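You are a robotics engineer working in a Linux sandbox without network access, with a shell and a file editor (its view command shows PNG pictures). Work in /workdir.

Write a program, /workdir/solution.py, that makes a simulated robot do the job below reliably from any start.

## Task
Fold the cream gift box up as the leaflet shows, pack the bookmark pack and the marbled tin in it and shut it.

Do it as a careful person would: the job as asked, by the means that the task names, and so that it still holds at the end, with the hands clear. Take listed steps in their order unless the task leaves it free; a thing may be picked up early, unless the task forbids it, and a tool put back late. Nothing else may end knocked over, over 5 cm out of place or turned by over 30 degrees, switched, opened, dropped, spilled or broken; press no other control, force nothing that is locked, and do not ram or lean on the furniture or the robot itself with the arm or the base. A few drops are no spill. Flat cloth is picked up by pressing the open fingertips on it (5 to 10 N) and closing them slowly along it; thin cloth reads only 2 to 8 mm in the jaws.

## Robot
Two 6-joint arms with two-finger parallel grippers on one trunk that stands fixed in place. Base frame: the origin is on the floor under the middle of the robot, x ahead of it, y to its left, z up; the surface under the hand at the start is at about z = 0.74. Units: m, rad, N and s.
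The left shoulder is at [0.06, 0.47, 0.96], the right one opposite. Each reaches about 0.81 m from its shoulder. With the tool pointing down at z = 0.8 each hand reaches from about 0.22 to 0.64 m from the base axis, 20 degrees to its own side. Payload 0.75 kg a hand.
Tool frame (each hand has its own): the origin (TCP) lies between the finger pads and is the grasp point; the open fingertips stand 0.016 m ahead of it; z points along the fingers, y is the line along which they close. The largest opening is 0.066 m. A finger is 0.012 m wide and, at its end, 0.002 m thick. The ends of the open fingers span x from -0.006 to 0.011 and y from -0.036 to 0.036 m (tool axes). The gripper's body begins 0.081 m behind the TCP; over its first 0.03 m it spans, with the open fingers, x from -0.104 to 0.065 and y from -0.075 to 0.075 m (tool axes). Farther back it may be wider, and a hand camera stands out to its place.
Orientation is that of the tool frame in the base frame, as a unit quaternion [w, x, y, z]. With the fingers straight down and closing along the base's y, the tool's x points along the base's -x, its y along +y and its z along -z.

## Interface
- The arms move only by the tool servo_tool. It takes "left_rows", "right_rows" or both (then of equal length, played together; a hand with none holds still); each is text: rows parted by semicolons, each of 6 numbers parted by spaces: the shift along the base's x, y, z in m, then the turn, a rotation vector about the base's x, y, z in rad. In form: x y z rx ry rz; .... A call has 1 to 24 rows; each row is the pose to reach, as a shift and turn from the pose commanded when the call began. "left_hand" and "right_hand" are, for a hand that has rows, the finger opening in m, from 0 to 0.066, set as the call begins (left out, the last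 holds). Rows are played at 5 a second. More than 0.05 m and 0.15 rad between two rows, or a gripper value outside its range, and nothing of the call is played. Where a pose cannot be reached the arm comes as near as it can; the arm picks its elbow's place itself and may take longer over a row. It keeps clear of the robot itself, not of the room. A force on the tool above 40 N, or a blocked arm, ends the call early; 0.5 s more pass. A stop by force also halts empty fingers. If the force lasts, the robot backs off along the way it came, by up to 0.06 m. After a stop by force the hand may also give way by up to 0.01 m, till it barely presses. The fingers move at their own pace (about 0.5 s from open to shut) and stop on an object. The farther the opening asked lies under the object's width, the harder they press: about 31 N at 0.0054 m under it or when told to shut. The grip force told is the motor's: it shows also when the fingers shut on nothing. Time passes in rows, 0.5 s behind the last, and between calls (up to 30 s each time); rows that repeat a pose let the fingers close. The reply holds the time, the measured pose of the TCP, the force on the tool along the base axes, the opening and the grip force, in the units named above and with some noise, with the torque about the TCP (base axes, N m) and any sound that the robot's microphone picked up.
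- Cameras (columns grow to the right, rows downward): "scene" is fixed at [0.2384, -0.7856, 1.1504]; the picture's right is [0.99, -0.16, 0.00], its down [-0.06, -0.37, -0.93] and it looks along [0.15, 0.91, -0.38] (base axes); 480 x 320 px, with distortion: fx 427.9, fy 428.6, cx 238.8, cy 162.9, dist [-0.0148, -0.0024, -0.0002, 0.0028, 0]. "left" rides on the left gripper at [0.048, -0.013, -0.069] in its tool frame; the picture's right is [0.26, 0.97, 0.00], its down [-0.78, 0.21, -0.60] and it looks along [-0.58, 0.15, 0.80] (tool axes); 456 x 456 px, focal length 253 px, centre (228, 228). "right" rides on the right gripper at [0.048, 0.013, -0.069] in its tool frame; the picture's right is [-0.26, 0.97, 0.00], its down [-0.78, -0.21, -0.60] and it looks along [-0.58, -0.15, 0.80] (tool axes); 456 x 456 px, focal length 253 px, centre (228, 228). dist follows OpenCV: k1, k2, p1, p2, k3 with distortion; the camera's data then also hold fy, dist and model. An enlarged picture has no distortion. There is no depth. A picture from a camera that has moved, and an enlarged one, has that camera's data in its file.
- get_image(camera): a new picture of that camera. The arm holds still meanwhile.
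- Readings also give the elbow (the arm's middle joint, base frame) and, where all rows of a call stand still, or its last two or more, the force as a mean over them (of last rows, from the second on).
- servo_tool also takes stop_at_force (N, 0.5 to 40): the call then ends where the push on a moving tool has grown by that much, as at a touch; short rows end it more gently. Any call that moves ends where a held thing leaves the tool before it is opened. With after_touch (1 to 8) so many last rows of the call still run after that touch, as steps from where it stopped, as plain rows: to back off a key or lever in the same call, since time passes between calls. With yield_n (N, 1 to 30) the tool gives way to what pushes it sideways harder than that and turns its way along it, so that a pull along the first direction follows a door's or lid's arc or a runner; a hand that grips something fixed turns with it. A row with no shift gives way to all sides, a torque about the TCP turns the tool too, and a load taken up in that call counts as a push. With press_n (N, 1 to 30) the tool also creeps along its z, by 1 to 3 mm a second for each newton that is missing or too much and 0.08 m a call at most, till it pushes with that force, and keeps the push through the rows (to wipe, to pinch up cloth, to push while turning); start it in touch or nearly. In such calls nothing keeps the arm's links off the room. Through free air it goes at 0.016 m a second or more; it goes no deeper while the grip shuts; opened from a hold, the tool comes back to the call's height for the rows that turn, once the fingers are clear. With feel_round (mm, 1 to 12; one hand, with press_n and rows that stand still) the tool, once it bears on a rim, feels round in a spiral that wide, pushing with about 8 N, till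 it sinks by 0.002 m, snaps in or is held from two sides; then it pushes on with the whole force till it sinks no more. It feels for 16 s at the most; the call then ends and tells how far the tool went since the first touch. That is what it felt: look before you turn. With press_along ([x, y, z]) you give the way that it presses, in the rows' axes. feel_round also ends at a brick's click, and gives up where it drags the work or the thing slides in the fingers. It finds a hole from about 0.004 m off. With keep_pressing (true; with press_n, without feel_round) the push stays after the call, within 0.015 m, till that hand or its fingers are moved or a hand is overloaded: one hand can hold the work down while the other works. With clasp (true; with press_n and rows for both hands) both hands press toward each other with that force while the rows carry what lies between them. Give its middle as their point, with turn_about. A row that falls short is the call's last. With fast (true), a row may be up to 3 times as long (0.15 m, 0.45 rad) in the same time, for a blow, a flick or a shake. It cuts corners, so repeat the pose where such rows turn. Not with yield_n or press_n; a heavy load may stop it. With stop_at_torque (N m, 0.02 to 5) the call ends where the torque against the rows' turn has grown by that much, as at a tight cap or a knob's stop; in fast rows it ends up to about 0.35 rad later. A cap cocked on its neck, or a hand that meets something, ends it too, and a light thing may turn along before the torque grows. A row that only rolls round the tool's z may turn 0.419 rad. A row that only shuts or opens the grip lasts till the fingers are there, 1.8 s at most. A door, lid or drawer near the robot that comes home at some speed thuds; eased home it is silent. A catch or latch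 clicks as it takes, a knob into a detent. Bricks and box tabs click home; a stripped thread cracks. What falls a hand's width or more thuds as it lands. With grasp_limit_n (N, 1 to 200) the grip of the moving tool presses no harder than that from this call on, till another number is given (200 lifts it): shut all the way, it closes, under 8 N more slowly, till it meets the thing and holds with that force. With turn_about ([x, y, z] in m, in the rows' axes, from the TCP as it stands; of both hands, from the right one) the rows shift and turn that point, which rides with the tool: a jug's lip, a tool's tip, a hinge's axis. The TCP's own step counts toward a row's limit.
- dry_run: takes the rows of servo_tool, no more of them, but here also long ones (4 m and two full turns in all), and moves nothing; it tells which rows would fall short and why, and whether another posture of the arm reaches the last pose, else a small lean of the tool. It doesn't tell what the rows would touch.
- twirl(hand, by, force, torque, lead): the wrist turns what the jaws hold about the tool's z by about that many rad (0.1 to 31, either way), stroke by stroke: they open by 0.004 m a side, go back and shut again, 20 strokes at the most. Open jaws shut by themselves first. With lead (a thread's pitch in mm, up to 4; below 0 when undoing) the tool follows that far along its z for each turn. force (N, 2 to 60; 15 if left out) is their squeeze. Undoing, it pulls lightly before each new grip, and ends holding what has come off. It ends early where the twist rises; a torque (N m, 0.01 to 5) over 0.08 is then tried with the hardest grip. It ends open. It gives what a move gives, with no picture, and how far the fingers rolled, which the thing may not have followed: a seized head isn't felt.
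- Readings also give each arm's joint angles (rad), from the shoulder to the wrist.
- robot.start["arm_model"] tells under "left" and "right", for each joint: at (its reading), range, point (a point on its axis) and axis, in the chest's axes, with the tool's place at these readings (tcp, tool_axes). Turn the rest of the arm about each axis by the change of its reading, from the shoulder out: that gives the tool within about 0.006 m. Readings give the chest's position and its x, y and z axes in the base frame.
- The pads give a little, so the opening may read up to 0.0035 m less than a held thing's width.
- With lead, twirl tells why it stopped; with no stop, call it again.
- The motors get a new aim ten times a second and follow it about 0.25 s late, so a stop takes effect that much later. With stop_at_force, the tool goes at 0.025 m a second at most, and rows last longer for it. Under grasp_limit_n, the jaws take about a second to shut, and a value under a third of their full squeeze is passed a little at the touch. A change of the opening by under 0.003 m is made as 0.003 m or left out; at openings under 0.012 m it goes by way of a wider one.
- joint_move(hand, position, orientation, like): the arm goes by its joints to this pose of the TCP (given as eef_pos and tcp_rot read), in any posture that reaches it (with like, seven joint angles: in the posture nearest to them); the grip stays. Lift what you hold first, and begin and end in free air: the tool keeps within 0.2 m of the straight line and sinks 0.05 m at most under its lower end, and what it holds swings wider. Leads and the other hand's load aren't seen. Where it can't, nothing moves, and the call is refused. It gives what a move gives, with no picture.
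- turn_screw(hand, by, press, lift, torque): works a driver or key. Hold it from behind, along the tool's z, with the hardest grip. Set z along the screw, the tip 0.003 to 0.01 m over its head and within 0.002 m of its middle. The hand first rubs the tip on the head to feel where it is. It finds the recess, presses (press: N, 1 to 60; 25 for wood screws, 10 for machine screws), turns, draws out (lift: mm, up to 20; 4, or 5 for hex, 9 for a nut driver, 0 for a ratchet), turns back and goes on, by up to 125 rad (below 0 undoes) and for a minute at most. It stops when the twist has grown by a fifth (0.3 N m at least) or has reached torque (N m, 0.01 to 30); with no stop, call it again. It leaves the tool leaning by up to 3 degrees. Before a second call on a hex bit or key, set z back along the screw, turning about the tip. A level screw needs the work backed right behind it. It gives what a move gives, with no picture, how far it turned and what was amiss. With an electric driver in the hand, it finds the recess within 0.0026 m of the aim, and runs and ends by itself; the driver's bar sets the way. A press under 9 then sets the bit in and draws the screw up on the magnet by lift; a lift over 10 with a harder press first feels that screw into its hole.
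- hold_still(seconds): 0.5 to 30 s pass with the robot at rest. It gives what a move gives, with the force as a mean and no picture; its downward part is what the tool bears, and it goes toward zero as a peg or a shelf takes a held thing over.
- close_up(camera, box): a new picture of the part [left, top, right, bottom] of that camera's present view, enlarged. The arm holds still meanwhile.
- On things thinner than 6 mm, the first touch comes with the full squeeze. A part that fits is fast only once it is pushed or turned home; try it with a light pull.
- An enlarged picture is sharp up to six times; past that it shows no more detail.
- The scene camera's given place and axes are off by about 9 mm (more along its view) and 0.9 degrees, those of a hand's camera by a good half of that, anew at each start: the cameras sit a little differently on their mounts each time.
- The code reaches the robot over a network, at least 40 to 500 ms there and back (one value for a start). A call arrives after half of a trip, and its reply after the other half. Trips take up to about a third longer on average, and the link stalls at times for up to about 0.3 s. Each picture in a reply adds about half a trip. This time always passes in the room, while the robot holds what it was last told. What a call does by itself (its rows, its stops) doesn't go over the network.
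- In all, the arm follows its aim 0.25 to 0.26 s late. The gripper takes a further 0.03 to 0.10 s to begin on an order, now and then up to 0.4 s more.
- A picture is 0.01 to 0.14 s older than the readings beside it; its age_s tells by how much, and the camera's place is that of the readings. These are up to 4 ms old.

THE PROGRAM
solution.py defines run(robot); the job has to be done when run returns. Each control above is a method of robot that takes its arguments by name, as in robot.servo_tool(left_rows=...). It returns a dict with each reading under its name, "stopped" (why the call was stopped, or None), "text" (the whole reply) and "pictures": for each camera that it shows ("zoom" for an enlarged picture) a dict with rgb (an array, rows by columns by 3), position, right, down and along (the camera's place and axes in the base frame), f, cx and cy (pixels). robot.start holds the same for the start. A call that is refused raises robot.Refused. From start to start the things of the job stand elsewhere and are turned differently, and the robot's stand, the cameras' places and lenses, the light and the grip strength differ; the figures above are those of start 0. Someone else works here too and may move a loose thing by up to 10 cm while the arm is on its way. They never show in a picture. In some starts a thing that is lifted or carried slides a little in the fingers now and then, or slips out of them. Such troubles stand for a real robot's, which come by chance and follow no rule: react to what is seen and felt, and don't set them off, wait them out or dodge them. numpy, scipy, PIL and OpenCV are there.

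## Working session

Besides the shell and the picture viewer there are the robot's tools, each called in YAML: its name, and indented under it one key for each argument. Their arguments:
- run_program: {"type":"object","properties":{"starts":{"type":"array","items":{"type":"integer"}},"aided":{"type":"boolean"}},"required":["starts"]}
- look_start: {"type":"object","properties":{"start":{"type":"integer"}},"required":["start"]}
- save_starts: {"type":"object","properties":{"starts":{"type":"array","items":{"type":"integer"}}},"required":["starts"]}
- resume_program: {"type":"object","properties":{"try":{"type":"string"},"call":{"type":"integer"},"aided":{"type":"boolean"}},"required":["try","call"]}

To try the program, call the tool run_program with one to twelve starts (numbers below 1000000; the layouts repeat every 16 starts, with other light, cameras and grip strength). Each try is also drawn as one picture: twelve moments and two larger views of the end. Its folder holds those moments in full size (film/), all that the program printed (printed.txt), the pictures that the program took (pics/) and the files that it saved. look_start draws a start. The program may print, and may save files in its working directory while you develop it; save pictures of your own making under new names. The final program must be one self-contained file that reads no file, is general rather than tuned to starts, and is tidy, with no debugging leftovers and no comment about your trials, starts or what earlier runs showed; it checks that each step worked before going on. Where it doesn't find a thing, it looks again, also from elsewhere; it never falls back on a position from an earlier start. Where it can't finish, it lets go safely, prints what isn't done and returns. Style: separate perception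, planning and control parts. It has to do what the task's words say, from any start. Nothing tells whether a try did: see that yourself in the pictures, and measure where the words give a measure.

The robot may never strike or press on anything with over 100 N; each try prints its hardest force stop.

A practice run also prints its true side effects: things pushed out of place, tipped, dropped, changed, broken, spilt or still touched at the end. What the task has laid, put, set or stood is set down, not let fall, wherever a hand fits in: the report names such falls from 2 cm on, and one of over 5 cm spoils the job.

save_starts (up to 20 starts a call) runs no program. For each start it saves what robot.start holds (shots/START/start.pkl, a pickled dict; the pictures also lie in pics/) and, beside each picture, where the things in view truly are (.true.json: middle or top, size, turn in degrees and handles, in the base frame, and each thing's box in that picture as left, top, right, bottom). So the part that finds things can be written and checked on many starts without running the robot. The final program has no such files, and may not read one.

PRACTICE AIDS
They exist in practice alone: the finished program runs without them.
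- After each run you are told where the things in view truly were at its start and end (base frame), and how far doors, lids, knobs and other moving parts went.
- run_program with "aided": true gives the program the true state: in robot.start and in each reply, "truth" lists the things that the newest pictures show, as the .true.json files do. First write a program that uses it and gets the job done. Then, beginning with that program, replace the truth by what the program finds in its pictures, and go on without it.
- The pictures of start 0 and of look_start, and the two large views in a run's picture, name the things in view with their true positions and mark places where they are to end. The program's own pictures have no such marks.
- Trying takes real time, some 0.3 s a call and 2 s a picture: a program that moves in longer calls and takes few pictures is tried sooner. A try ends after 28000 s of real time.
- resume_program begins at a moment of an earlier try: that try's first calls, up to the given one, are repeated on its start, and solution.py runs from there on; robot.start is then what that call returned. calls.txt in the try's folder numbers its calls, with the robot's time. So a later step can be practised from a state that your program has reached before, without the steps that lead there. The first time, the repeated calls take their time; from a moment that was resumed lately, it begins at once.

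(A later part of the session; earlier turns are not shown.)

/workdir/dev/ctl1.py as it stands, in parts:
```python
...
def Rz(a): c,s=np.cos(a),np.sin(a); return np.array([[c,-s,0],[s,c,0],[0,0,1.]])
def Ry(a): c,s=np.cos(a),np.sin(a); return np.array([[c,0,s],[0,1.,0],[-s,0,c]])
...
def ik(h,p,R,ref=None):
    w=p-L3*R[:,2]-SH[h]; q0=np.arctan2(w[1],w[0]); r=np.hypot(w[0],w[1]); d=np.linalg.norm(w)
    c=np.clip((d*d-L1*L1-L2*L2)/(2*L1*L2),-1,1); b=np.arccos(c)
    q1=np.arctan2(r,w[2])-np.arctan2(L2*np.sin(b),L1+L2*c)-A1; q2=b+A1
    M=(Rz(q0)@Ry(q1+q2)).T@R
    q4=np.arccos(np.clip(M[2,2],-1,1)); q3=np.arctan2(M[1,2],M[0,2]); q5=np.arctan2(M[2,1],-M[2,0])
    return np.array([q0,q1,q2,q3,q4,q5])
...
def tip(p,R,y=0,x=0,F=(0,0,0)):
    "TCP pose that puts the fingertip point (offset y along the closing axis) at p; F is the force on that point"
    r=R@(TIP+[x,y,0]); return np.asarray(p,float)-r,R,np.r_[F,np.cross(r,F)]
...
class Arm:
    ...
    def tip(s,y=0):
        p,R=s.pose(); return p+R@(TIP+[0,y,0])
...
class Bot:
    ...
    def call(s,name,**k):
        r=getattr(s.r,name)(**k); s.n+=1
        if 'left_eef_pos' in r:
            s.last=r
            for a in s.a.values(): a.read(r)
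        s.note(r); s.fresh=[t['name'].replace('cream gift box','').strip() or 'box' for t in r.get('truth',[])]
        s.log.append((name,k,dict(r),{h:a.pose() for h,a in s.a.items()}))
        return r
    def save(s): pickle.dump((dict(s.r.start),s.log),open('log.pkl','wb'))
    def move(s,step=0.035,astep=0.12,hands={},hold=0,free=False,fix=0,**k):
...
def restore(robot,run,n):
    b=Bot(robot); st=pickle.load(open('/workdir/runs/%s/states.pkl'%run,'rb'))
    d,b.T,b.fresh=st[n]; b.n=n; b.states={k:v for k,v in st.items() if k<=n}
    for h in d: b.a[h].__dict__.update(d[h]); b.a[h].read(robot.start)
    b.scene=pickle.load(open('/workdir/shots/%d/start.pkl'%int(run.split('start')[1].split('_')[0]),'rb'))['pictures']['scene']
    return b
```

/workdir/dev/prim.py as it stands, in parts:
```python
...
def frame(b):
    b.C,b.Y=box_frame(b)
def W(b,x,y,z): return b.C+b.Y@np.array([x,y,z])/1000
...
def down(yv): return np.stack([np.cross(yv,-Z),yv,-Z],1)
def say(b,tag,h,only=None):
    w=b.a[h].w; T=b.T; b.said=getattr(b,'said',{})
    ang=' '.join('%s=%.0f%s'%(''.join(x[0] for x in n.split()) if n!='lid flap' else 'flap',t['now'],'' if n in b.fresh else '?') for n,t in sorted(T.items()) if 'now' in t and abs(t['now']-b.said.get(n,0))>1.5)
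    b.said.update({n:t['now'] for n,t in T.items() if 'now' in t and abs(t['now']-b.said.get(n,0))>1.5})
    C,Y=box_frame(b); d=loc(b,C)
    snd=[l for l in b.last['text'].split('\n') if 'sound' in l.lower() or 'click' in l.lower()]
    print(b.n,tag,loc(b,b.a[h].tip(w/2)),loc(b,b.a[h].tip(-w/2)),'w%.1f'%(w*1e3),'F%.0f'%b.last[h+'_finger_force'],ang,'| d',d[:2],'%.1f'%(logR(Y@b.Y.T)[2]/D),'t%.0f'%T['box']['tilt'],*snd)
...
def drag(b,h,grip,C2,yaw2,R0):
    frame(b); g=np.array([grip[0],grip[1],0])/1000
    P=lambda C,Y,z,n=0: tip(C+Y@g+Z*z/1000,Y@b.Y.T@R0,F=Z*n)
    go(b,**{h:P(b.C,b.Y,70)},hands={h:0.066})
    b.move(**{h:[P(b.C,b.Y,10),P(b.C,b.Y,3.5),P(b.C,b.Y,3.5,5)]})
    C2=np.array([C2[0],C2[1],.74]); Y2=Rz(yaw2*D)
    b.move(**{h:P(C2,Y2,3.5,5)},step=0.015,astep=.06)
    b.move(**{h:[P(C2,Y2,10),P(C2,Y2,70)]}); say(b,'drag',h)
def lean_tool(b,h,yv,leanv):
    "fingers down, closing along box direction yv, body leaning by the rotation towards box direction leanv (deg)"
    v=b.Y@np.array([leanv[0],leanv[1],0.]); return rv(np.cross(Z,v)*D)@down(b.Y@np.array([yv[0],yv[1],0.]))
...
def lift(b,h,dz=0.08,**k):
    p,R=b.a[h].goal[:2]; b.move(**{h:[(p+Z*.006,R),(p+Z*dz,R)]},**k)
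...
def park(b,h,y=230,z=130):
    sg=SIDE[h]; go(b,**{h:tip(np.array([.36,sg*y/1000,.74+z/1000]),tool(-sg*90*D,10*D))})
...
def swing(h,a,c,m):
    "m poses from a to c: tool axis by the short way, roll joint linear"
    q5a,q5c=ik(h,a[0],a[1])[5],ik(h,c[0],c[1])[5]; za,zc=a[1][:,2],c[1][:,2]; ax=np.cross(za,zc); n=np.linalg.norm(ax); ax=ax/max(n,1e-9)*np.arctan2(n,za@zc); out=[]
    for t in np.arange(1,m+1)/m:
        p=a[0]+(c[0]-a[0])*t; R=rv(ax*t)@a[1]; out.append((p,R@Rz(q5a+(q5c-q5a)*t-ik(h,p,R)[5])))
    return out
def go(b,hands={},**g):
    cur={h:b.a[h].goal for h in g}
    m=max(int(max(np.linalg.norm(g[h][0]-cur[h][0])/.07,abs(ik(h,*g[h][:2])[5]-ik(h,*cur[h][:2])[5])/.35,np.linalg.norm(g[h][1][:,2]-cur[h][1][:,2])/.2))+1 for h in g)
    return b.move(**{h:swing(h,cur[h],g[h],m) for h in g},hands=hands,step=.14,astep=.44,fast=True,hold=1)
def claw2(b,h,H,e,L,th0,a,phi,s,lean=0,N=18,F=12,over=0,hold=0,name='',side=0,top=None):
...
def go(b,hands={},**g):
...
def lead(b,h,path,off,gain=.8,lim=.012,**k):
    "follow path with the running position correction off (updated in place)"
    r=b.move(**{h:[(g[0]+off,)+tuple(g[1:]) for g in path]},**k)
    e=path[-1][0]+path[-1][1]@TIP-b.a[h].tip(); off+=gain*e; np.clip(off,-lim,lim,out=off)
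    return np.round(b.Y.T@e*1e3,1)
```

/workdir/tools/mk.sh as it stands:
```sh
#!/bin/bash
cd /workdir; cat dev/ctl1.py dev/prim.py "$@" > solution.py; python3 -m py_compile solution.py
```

resume_program:
  try: "038_start12"
  call: 146
  aided: true

```text
start 12: the program ran to its end; ended at 256 s after 13 calls; force stops 0; side effects: none; picture: runs/042_start12/film.png
truly, at the start (base frame, m): cream gift box middle [0.387, 0.029, 0.741], turned 2.0 degrees; bookmark pack middle [0.295, -0.261, 0.749], turned -161.0 degrees; cream gift box inside top [0.387, 0.031, 0.743], turned 2.0 degrees; marbled tin middle [0.39, -0.251, 0.75], turned 44.0 degrees; cream gift box back wall middle [0.384, 0.119, 0.741], turned to -0.0 degrees (shut 90.0, open 0.0); cream gift box left back ear middle [0.269, 0.115, 0.741], turned to 0.0 degrees (shut 90.0, open 0.0); cream gift box left side middle [0.272, 0.026, 0.741], turned to 0.0 degrees (shut 90.0, open 0.0); cream gift box lid middle [0.382, 0.204, 0.741], turned to -0.0 degrees (shut 90.0, open 0.0); cream gift box left lid wing middle [0.277, 0.204, 0.741], turned to 0.0 degrees (shut 90.0, open 0.0); cream gift box front wall middle [0.389, -0.061, 0.741], turned to -0.0 degrees (shut 90.0, open 0.0); cream gift box right back ear middle [0.499, 0.122, 0.741], turned to 0.0 degrees (shut 90.0, open 0.0); cream gift box left front ear middle [0.274, -0.067, 0.741], turned to -0.0 degrees (shut 90.0, open 0.0); cream gift box right side middle [0.502, 0.032, 0.741], turned to 0.0 degrees (shut 90.0, open 0.0); cream gift box inner wall middle [0.391, -0.115, 0.741], turned to 0.0 degrees (shut 90.0, open 0.0); cream gift box wall top middle [0.39, -0.088, 0.741], turned to -0.0 degrees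 (shut 90.0, open 0.0); cream gift box right lid wing middle [0.486, 0.21, 0.741], turned to 0.0 degrees (shut 90.0, open 0.0)
truly, at the end (base frame, m): cream gift box middle [0.392, 0.051, 0.742], turned -1.0 degrees; bookmark pack middle [0.295, -0.261, 0.749], turned -161.0 degrees; cream gift box inside top [0.392, 0.053, 0.743], turned -1.0 degrees; marbled tin middle [0.39, -0.251, 0.75], turned 44.0 degrees; cream gift box front wall middle [0.391, -0.016, 0.765], turned to 89.6 degrees (shut 90.0, open 0.0); cream gift box inner wall middle [0.391, -0.009, 0.767], turned to 103.1 degrees (shut 90.0, open 0.0); cream gift box wall top middle [0.391, -0.012, 0.789], turned to 75.7 degrees (shut 90.0, open 0.0); cream gift box right front ear middle [0.454, -0.014, 0.766], turned to 89.6 degrees (shut 90.0, open 0.0); cream gift box left front ear middle [0.328, -0.011, 0.766], turned to 89.6 degrees (shut 90.0, open 0.0); cream gift box back wall middle [0.394, 0.141, 0.742], turned to -0.0 degrees (shut 90.0, open 0.0); cream gift box right back ear middle [0.459, 0.118, 0.766], turned to 79.5 degrees (shut 90.0, open 0.0); cream gift box left back ear middle [0.327, 0.122, 0.766], turned to 75.1 degrees (shut 90.0, open 0.0); cream gift box right side middle [0.484, 0.049, 0.765], turned to 88.7 degrees (shut 90.0, open 0.0); cream gift box left side middle [0.3, 0.053, 0.765], turned to 88.7 degrees (shut 90.0, open 0.0); cream gift box lid middle [0.395, 0.226, 0.741], turned to 0.0 degrees (shut 90.0, open 0.0); cream gift box left lid wing middle [0.291, 0.231, 0.742], turned to 0.7 degrees (shut 90.0, open 0.0)
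truly, parts that move: cream gift box back wall turns from 90 (shut) to 0 (open) degrees: -0 at the start, -0.6 to 1.6 on the way, -0 at the end; cream gift box left back ear turns from 90 (shut) to 0 (open) degrees: 0 at the start, -1.7 to 138.1 on the way, 75.1 at the end; cream gift box left side turns from 90 (shut) to 0 (open) degrees: 0 at the start, 0 to 90 on the way, 88.7 at the end; cream gift box lid turns from 90 (shut) to 0 (open) degrees: -0 at the start, -0.2 to 0.3 on the way, 0 at the end; cream gift box left lid wing turns from 90 (shut) to 0 (open) degrees: 0 at the start, 0 to 0.7 on the way, 0.7 at the end; cream gift box front wall turns from 90 (shut) to 0 (open) degrees: -0 at the start, -0.2 to 90.5 on the way, 89.6 at the end; cream gift box right back ear turns from 90 (shut) to 0 (open) degrees: 0 at the start, -0.9 to 151.8 on the way, 79.5 at the end; cream gift box left front ear turns from 90 (shut) to 0 (open) degrees: -0 at the start, -1.8 to 138.6 on the way, 89.6 at the end
148 up68 [ 0.5  0.7 -0.1] [ -0.3 -85.1  84.2] [  -0.7 -118.7   55.7] w44.1 F0 fw=55 iw=16 lbe=76 lfe=77 ls=74 rbe=80 rfe=75 rs=71 wt=34 | d [1.2 1.2] 0.3 t0
149 up88 [-1.6 -1.4 -0.5] [  1.8 -52.8  85.5] [  1.5 -86.6  56.6] w44.5 F0 fw=79 iw=14 lfe=86 rfe=85 wt=30 | d [1.2 1.2] 0.3 t0
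150 over1 [-0.9 -0.9 -3.8] [  1.1 -39.1  79.4] [  0.6 -76.6  55.5] w44.5 F1 fw=88 lfe=95 rfe=97 wt=32 | d [1.2 1.2] 0.3 t0
151 over2 [-0.4 -1.2 -1.4] [  0.6 -31.5  59. ] [  0.2 -72.9  41.5] w44.9 F2 fw=86 iw=20 lfe=97 ls=83 rfe=100 rs=82 wt=63 | d [1.2 1.2] 0.3 t0
152  free [  0.3 -32.5  56.2] [  0.1 -74.1  39.3] w44.9 F2 fw=84 lfe=94 rfe=97 rs=84 wt=69 | d [1.2 1.2] 0.3 t0
153 e10 [-0.   1.6  2.3] [  0.2 -32.5  44.7] [ -0.1 -76.3  35. ] w44.9 F2 lfe=89 ls=89 rfe=89 rs=89 wt=88 | d [1.2 1.2] 0.3 t0
154 e30 [0.1 1.9 0.7] [ -0.1 -35.   35. ] [ -0.2 -73.6  34.9] w38.6 F0 iw=34 | d [ 0.4 -2.1] 0.4 t0
STOP stopped in row 2 (right hand): the held thing left the tool; the commanded pose is now the measured one []
155 e60 [ 0.1  0.  -0.8] [ -0.1 -43.4  21.7] [ -0.2 -68.7  23. ] w25.4 F2 fw=89 iw=54 wt=97 | d [ 0.7 -1. ] -0.1 t0
156 pinch [  0.7 -49.6  22.6] [  0.6 -64.4  23. ] w14.8 F28 iw=90 wt=77 | d [1.3 2.1] 0.1 t0
157 roll [  0.6 -54.9  23. ] [  0.7 -64.3  22. ] w9.4 F28 iw=108 wt=70 | d [1.3 3.1] 0.1 t3
158 roll [ -0.5 -58.1  21.3] [ -0.5 -67.1  22. ] w9.0 F27 fw=90 iw=104 wt=76 | d [-0.4 -0.3] 0.5 t0
159 open [ -0.4 -53.5  10.9] [ -0.4 -77.3  11.1] w23.8 F0  | d [-0.3 -0.4] 0.5 t0
calls 159
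```

```bash
cd /workdir
cp dev/e15.py dev/e15_lock.py
cat >> dev/prim.py <<'E'
def snd(b): [print('   ',l) for l in b.last['text'].split('\n') if not l.startswith(('left','right','chest','time','stops'))][:3]
def pickplace(b,h,nm,dst,yv):
    frame(b); t=b.T[nm]; c=np.array(t['centre']); c[2]=.74
    Yd=b.Y@np.array([yv[0],yv[1],0.]); best=None
    for yaw in ([t['yaw']*D,t['yaw']*D+np.pi] if 'pack' in nm else np.arange(12)*30*D):
        for s in (1,-1):
            for ln in (0,10,-10,20,-20):
                R0=down(Rz(yaw)[:,0])@Ry(ln*D); R1=down(s*Yd)@Ry(ln*D); qs=[ik(h,c+Z*.02,R0),ik(h,W(b,*dst,20),R1)]
                cost=abs(ln)*.01+sum(10*max(q[1]-1.05,0)+max(abs(q[5])-2.5,0) for q in qs)+.05*abs(qs[0][5]-qs[1][5])
                if best is None or cost<best[0]: best=(cost,R0,R1,ln)
    _,R0,R1,ln=best; print('pick',nm,ln,_)
    go(b,**{h:tip(c+Z*.045,R0)},hands={h:.066})
    b.move(**{h:tip(c+Z*.005,R0)},step=.015); b.move(**{h:tip(c+Z*.005,R0)},hands={h:0.},hold=5,grasp_limit_n=14); say(b,'grip',h)
    b.move(**{h:tip(c+Z*.085,R0)}); w=b.a[h].w
    b.move(**{h:swing(h,b.a[h].goal,tip(W(b,*dst,85),R1),12)},step=.045)
    b.move(**{h:[tip(W(b,*dst,20),R1),tip(W(b,*dst,8),R1)]},step=.015); say(b,'put',h)
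    b.move(**{h:[tip(W(b,*dst,8),R1)]*2+[tip(W(b,*dst,90),R1)]},hands={h:min(w+.012,.066)},grasp_limit_n=200)
E
cat > dev/e16.py <<'E'
def run(robot):
    b=restore(robot,'042_start12',159); b.call('get_image',camera='scene'); h='right'
    try:
        lift(b,h,.07); frame(b)
        R=lean_tool(b,h,(-1,0),(0,-10))
        go(b,right=tip(W(b,0,-62,65),R),hands={h:0.06})
        b.move(right=[tip(W(b,0,-62,55),R),tip(W(b,0,-62,51),R,F=Z*10)],hold=3,step=.005); say(b,'seat',h); snd(b)
        b.move(right=[tip(W(b,0,-62,50),R,F=Z*20)],hold=3,step=.005); say(b,'seat',h); snd(b)
        b.call('hold_still',seconds=5); say(b,'held',h); snd(b)
        lift(b,h); say(b,'up',h); park(b,h)
        drag(b,'left',(0,160),(0.41,0.02),0,lean_tool(b,'left',(1,0),(0,15)))
        for nm,H,e in (('left lid wing',(-87,185),(-1,0)),('right lid wing',(87,185),(1,0)),('lid flap',(0,236.5),(0,1))):
            for st in range(4):
                th=b.T[nm]['now']; last=th>(15 if 'wing' in nm else 15); a=min(60-39*np.cos(th*D),32 if last else 24); w='wing' in nm and last
                claw2(b,'left',H,e,39,th,a,46 if last else 38,None,N=12,over=22 if w else 0,hold=3 if w else 0,name=nm)
                if last: break
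        park(b,'left')
        pickplace(b,'right','bookmark pack',(-28,-15),(0,1))
        pickplace(b,'right','marbled tin',(53,-5),(0,1))
    finally: b.save()
E
tools/mk.sh dev/e16.py
```

```text
(no output)
```

resume_program:
  try: "042_start12"
  call: 159
  aided: true

```text
start 12: the program ran to its end; ended at 398 s after 83 calls; force stops 3, the hardest at 44 N; side effects: keepsake front is still touched; marbled tin was let fall 3 cm into its place; picture: runs/043_start12/film.png
truly, at the start (base frame, m): cream gift box middle [0.387, 0.029, 0.741], turned 2.0 degrees; bookmark pack middle [0.295, -0.261, 0.749], turned -161.0 degrees; cream gift box inside top [0.387, 0.031, 0.743], turned 2.0 degrees; marbled tin middle [0.39, -0.251, 0.75], turned 44.0 degrees; cream gift box back wall middle [0.384, 0.119, 0.741], turned to -0.0 degrees (shut 90.0, open 0.0); cream gift box left back ear middle [0.269, 0.115, 0.741], turned to 0.0 degrees (shut 90.0, open 0.0); cream gift box left side middle [0.272, 0.026, 0.741], turned to 0.0 degrees (shut 90.0, open 0.0); cream gift box lid middle [0.382, 0.204, 0.741], turned to -0.0 degrees (shut 90.0, open 0.0); cream gift box left lid wing middle [0.277, 0.204, 0.741], turned to 0.0 degrees (shut 90.0, open 0.0); cream gift box front wall middle [0.389, -0.061, 0.741], turned to -0.0 degrees (shut 90.0, open 0.0); cream gift box right back ear middle [0.499, 0.122, 0.741], turned to 0.0 degrees (shut 90.0, open 0.0); cream gift box left front ear middle [0.274, -0.067, 0.741], turned to -0.0 degrees (shut 90.0, open 0.0); cream gift box right side middle [0.502, 0.032, 0.741], turned to 0.0 degrees (shut 90.0, open 0.0); cream gift box inner wall middle [0.391, -0.115, 0.741],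 turned to 0.0 degrees (shut 90.0, open 0.0); cream gift box wall top middle [0.39, -0.088, 0.741], turned to -0.0 degrees (shut 90.0, open 0.0); cream gift box right lid wing middle [0.486, 0.21, 0.741], turned to 0.0 degrees (shut 90.0, open 0.0)
truly, at the end (base frame, m): cream gift box middle [0.487, 0.083, 0.741], turned 12.0 degrees; bookmark pack middle [0.44, 0.053, 0.777], turned -72.0 degrees; cream gift box inside top [0.487, 0.085, 0.743], turned 12.0 degrees; marbled tin middle [0.469, -0.027, 0.75], turned 56.0 degrees; cream gift box wall top middle [0.5, 0.022, 0.789], turned to 87.7 degrees (shut 90.0, open 0.0); cream gift box left front ear middle [0.439, 0.009, 0.765], turned to 90.6 degrees (shut 90.0, open 0.0); cream gift box front wall middle [0.501, 0.018, 0.765], turned to 90.5 degrees (shut 90.0, open 0.0); cream gift box inner wall middle [0.499, 0.025, 0.765], turned to 91.4 degrees (shut 90.0, open 0.0); cream gift box right front ear middle [0.561, 0.035, 0.765], turned to 90.5 degrees (shut 90.0, open 0.0); cream gift box left side middle [0.397, 0.064, 0.765], turned to 89.1 degrees (shut 90.0, open 0.0); cream gift box left lid wing middle [0.36, 0.239, 0.758], turned to 72.8 degrees (shut 90.0, open 0.0); cream gift box left back ear middle [0.408, 0.138, 0.765], turned to 74.6 degrees (shut 90.0, open 0.0); cream gift box right side middle [0.577, 0.102, 0.765], turned to 89.1 degrees (shut 90.0, open 0.0); cream gift box lid middle [0.451, 0.255, 0.742], turned to 0.0 degrees (shut 90.0, open 0.0); cream gift box lid flap middle [0.436, 0.328, 0.755], turned to 44.9 degrees (shut 90.0, open 0.0); cream gift box back wall middle [0.469, 0.172, 0.741], turned to 0.0 degrees (shut 90.0, open 0.0)
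truly, parts that move: cream gift box back wall turns from 90 (shut) to 0 (open) degrees: -0 at the start, -0.6 to 0.1 on the way, 0 at the end; cream gift box left back ear turns from 90 (shut) to 0 (open) degrees: 0 at the start, 0 to 75.5 on the way, 74.6 at the end; cream gift box left side turns from 90 (shut) to 0 (open) degrees: 0 at the start, 0 to 90 on the way, 89.1 at the end; cream gift box lid turns from 90 (shut) to 0 (open) degrees: -0 at the start, -0.1 to 0.4 on the way, 0 at the end; cream gift box left lid wing turns from 90 (shut) to 0 (open) degrees: 0 at the start, 0 to 146 on the way, 72.8 at the end; cream gift box front wall turns from 90 (shut) to 0 (open) degrees: -0 at the start, -0 to 90.6 on the way, 90.5 at the end; cream gift box right back ear turns from 90 (shut) to 0 (open) degrees: 0 at the start, 0 to 79.9 on the way, 79 at the end; cream gift box left front ear turns from 90 (shut) to 0 (open) degrees: -0 at the start, -0 to 97.1 on the way, 90.6 at the end
llw=73 | d [-110.9   69.9] 21.2 t0
STOP stopped in row 3 (left hand): the force on the tool passed its limit at 44 N (the readings are from after the stop); the commanded pose is now the measured one []
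199   roll [-132.1  229.9    3.5] [-145.7  229.7    2.5] w13.7 F0  | d [-97.   67.3] 21.6 t0
200   open [-261.8  261.4   18.3] [-312.1  260.4   17.5] w50.3 F0  | d [-48.3  69. ] 30.2 t0
204 right lid wing close [127.5 190.8  -0.7] [ 70.9 190.5   1.6] w56.6 F10  | d [1.7 0.4] -0.3 t0
205   roll [109.8 189.3  33.1] [ 71.1 188.9   3.3] w48.8 F6  | d [1.9 0.4] -0.1 t0
206   open [130.4 188.9  50.9] [ 65.3 188.8  51.2] w65.1 F0  | d [-4.   0.4] 0.1 t0
210 right lid wing close [122.8 189.1  -0.8] [ 70.5 188.9   1.6] w52.3 F2  | d [ 2.1 -0. ] -0.1 t0
211   roll [ 88.5 187.9  17.4] [ 70.  187.9   3.7] w23.0 F0  | d [ 2.1 -0. ] -0.1 t0
212   open [115.4 187.1  51.1] [ 65.5 187.1  51.3] w49.9 F0  | d [-3.6  2.1] -0.3 t0
216 lid flap close [ -3.1 276.8  -0.1] [ -2.6 222.6   1.7] w54.2 F9  | d [0.5 0.9] 0.0 t0
217   roll [ -3.4 259.9  32.2] [ -3.2 224.3   3.6] w45.6 F5 flap=58 | d [0.5 0.9] 0.0 t0
218   open [  0.6 278.9  51.5] [  0.7 217.3  51. ] w61.6 F0 flap=25 | d [ 3.6 -5. ] -0.1 t0
222 lid flap close [ -1.1 272.5   2.1] [ -0.8 214.8   2.1] w57.7 F10  | d [-0.4  0.3] -0.0 t0
223   roll [ -1.6 239.2  29.1] [ -1.3 214.6   3.6] w35.5 F0 flap=103 | d [-0.4  0.7] -0.0 t0
224   open [  0.7 265.8  51.6] [  0.8 214.7  51.3] w51.1 F0 flap=45 | d [ 0.3 -4. ] -0.2 t0
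pick bookmark pack 0 3.314898351125458
230 grip [-283.6 -289.2    4. ] [-242.7 -283.9    4. ] w41.3 F12  | d [0. 0.] 0.0 t0
STOP stopped in row 6 (right hand): the held thing left the tool; the commanded pose is now the measured one []
233 put [-72.  -67.5  13.8] [-72.2 -33.2  14.3] w34.3 F13 iw=91 wt=88 | d [ 0.1 -0.2] 0.2 t0
pick marbled tin 0 3.2540715096227557
238 grip [-158.2 -274.8    3.9] [-168.8 -323.2    4.2] w49.5 F13  | d [0. 0.] 0.0 t0
STOP None ['right hand out of reach, approached as far as the arm can: row 9 (row 9: joint 2 at its end (1 is at the shoulder); short by 0.005 m and 0.0 rad)']
STOP None ['right hand out of reach, approached as far as the arm can: row 8 (row 8: joint 2 at its end (1 is at the shoulder); short by 0.007 m and 0.0 rad)']
241 put [-35.7 -66.7  48.6] [ -36.7 -115.8   47.8] w49.1 F12  | d [0.6 1.2] 0.2 t0
STOP None ['right hand out of reach, approached as far as the arm can: row 1 (row 1: joint 2 at its end (1 is at the shoulder); short by 0.007 m and 0.017 rad)']
calls 242
```

```bash
cd /workdir; head -24 runs/043_start12/printed.txt | cut -c1-180
```

```text
164 seat [-29.9 -63.2  50.5] [ 29.4 -63.5  50.4] w59.3 F0 fw=91 iw=99 lbe=75 lfe=91 ls=89 rbe=80 rfe=91 rs=89 wt=80 | d [0.  0.1] 0.0 t0 heard: click, click
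    heard: click, click
165 seat [-29.8 -63.4  50.5] [ 29.5 -63.6  50.4] w59.3 F0  | d [0.  0.1] 0.0 t0
166 held [-29.7 -63.3  50.5] [ 29.6 -63.5  50.4] w59.3 F0  | d [0.2 0.3] 0.1 t0
167 up [-29.9 -62.9 124.7] [ 29.8 -63.6 124.3] w59.7 F0  | d [0.  0.1] 0.0 t0
174 drag [ 47.7 127.7  68.6] [-18.2 126.5  68.6] w65.9 F0  | d [ 17.4 -21.3] 0.0 t0
178 left lid wing close [-70.8 184.5   2.2] [-127.6  185.5    0. ] w56.9 F10  | d [-1.7  0.6] 0.1 t0
179   roll [-73.7 186.6   3.3] [-105.8  186.9   28.9] w41.0 F0 llw=21 | d [-3.4  2. ] 0.4 t0
180   open [-67.8 183.9  53.2] [-124.7  184.1   53.5] w56.9 F0  | d [1.8 0. ] 0.3 t0
184 left lid wing close [-66.3 185.5   2.4] [-124.   186.1    2.7] w57.7 F10  | d [-1. -0.] 0.0 t0
185   roll [-67.4 186.5   3.6] [-93.2 186.7  30.7] w37.4 F0 llw=97 | d [-1.   0.1] 0.0 t0
186   over [-75.4 187.8   6.6] [-77.5 187.8   8.9] w3.1 F24 llw=146 | d [-1.   0.1] 0.0 t0
187   held [-75.3 187.9   6.7] [-77.4 187.8   9. ] w3.1 F20  | d [-1.  -0.1] -0.0 t0
STOP stopped in row 2 (left hand): the force on the tool passed its limit at 40 N (the readings are from after the stop); the commanded pose is now the measured one []
188   open [-63.3 184.1   3.8] [-91.3 184.4  34.7] w41.7 F12 llw=88 | d [ 4.  -3.8] -0.6 t4
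192 right lid wing close [132.6 187.8   1.7] [ 68.  187.5   3.6] w64.7 F10 llw=100 | d [101.8 -19.9] -16.0 t0
193   roll [ 88.8 186.7  15.8] [ 68.7 186.7   0.9] w25.0 F0 llw=82 | d [102.4 -19.9] -16.0 t0
194   open [116.1 187.5  49.4] [ 66.2 187.4  49.4] w49.9 F1  | d [103.6 -21.3] -15.9 t4
STOP stopped in row 2 (left hand): the force on the tool passed its limit at 40 N (the readings are from after the stop); the commanded pose is now the measured one []
198 right lid wing close [-139.8  232.4    2.2] [-160.9  232.2    2.5] w21.1 F4 llw=73 | d [-110.9   69.9] 21.2 t0
STOP stopped in row 3 (left hand): the force on the tool passed its limit at 44 N (the readings are from after the stop); the commanded pose is now the measured one []
199   roll [-132.1  229.9    3.5] [-145.7  229.7    2.5] w13.7 F0  | d [-97.   67.3] 21.6 t0
200   open [-261.8  261.4   18.3] [-312.1  260.4   17.5] w50.3 F0  | d [-48.3  69. ] 30.2 t0
204 right lid wing close [127.5 190.8  -0.7] [ 70.9 190.5   1.6] w56.6 F10  | d [1.7 0.4] -0.3 t0
```

```bash
cd /workdir; ls; ls dev tools
```

```text
__pycache__
dev
pics
runs
shots
solution.py
start0
tmp
tools
dev:
base0.py
ctl1.py
e1.py
e10.py
e11.py
e12.py
e13.py
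e14.py
e15.py
e15_lock.py
e16.py
e2.py
e3.py
e4.py
e5.py
e6.py
e7.py
e8.py
e9.py
fit0.py
kin0.py
kin1.py
prim.py
v.py

tools:
mk.sh
mont.py
rect.py
```

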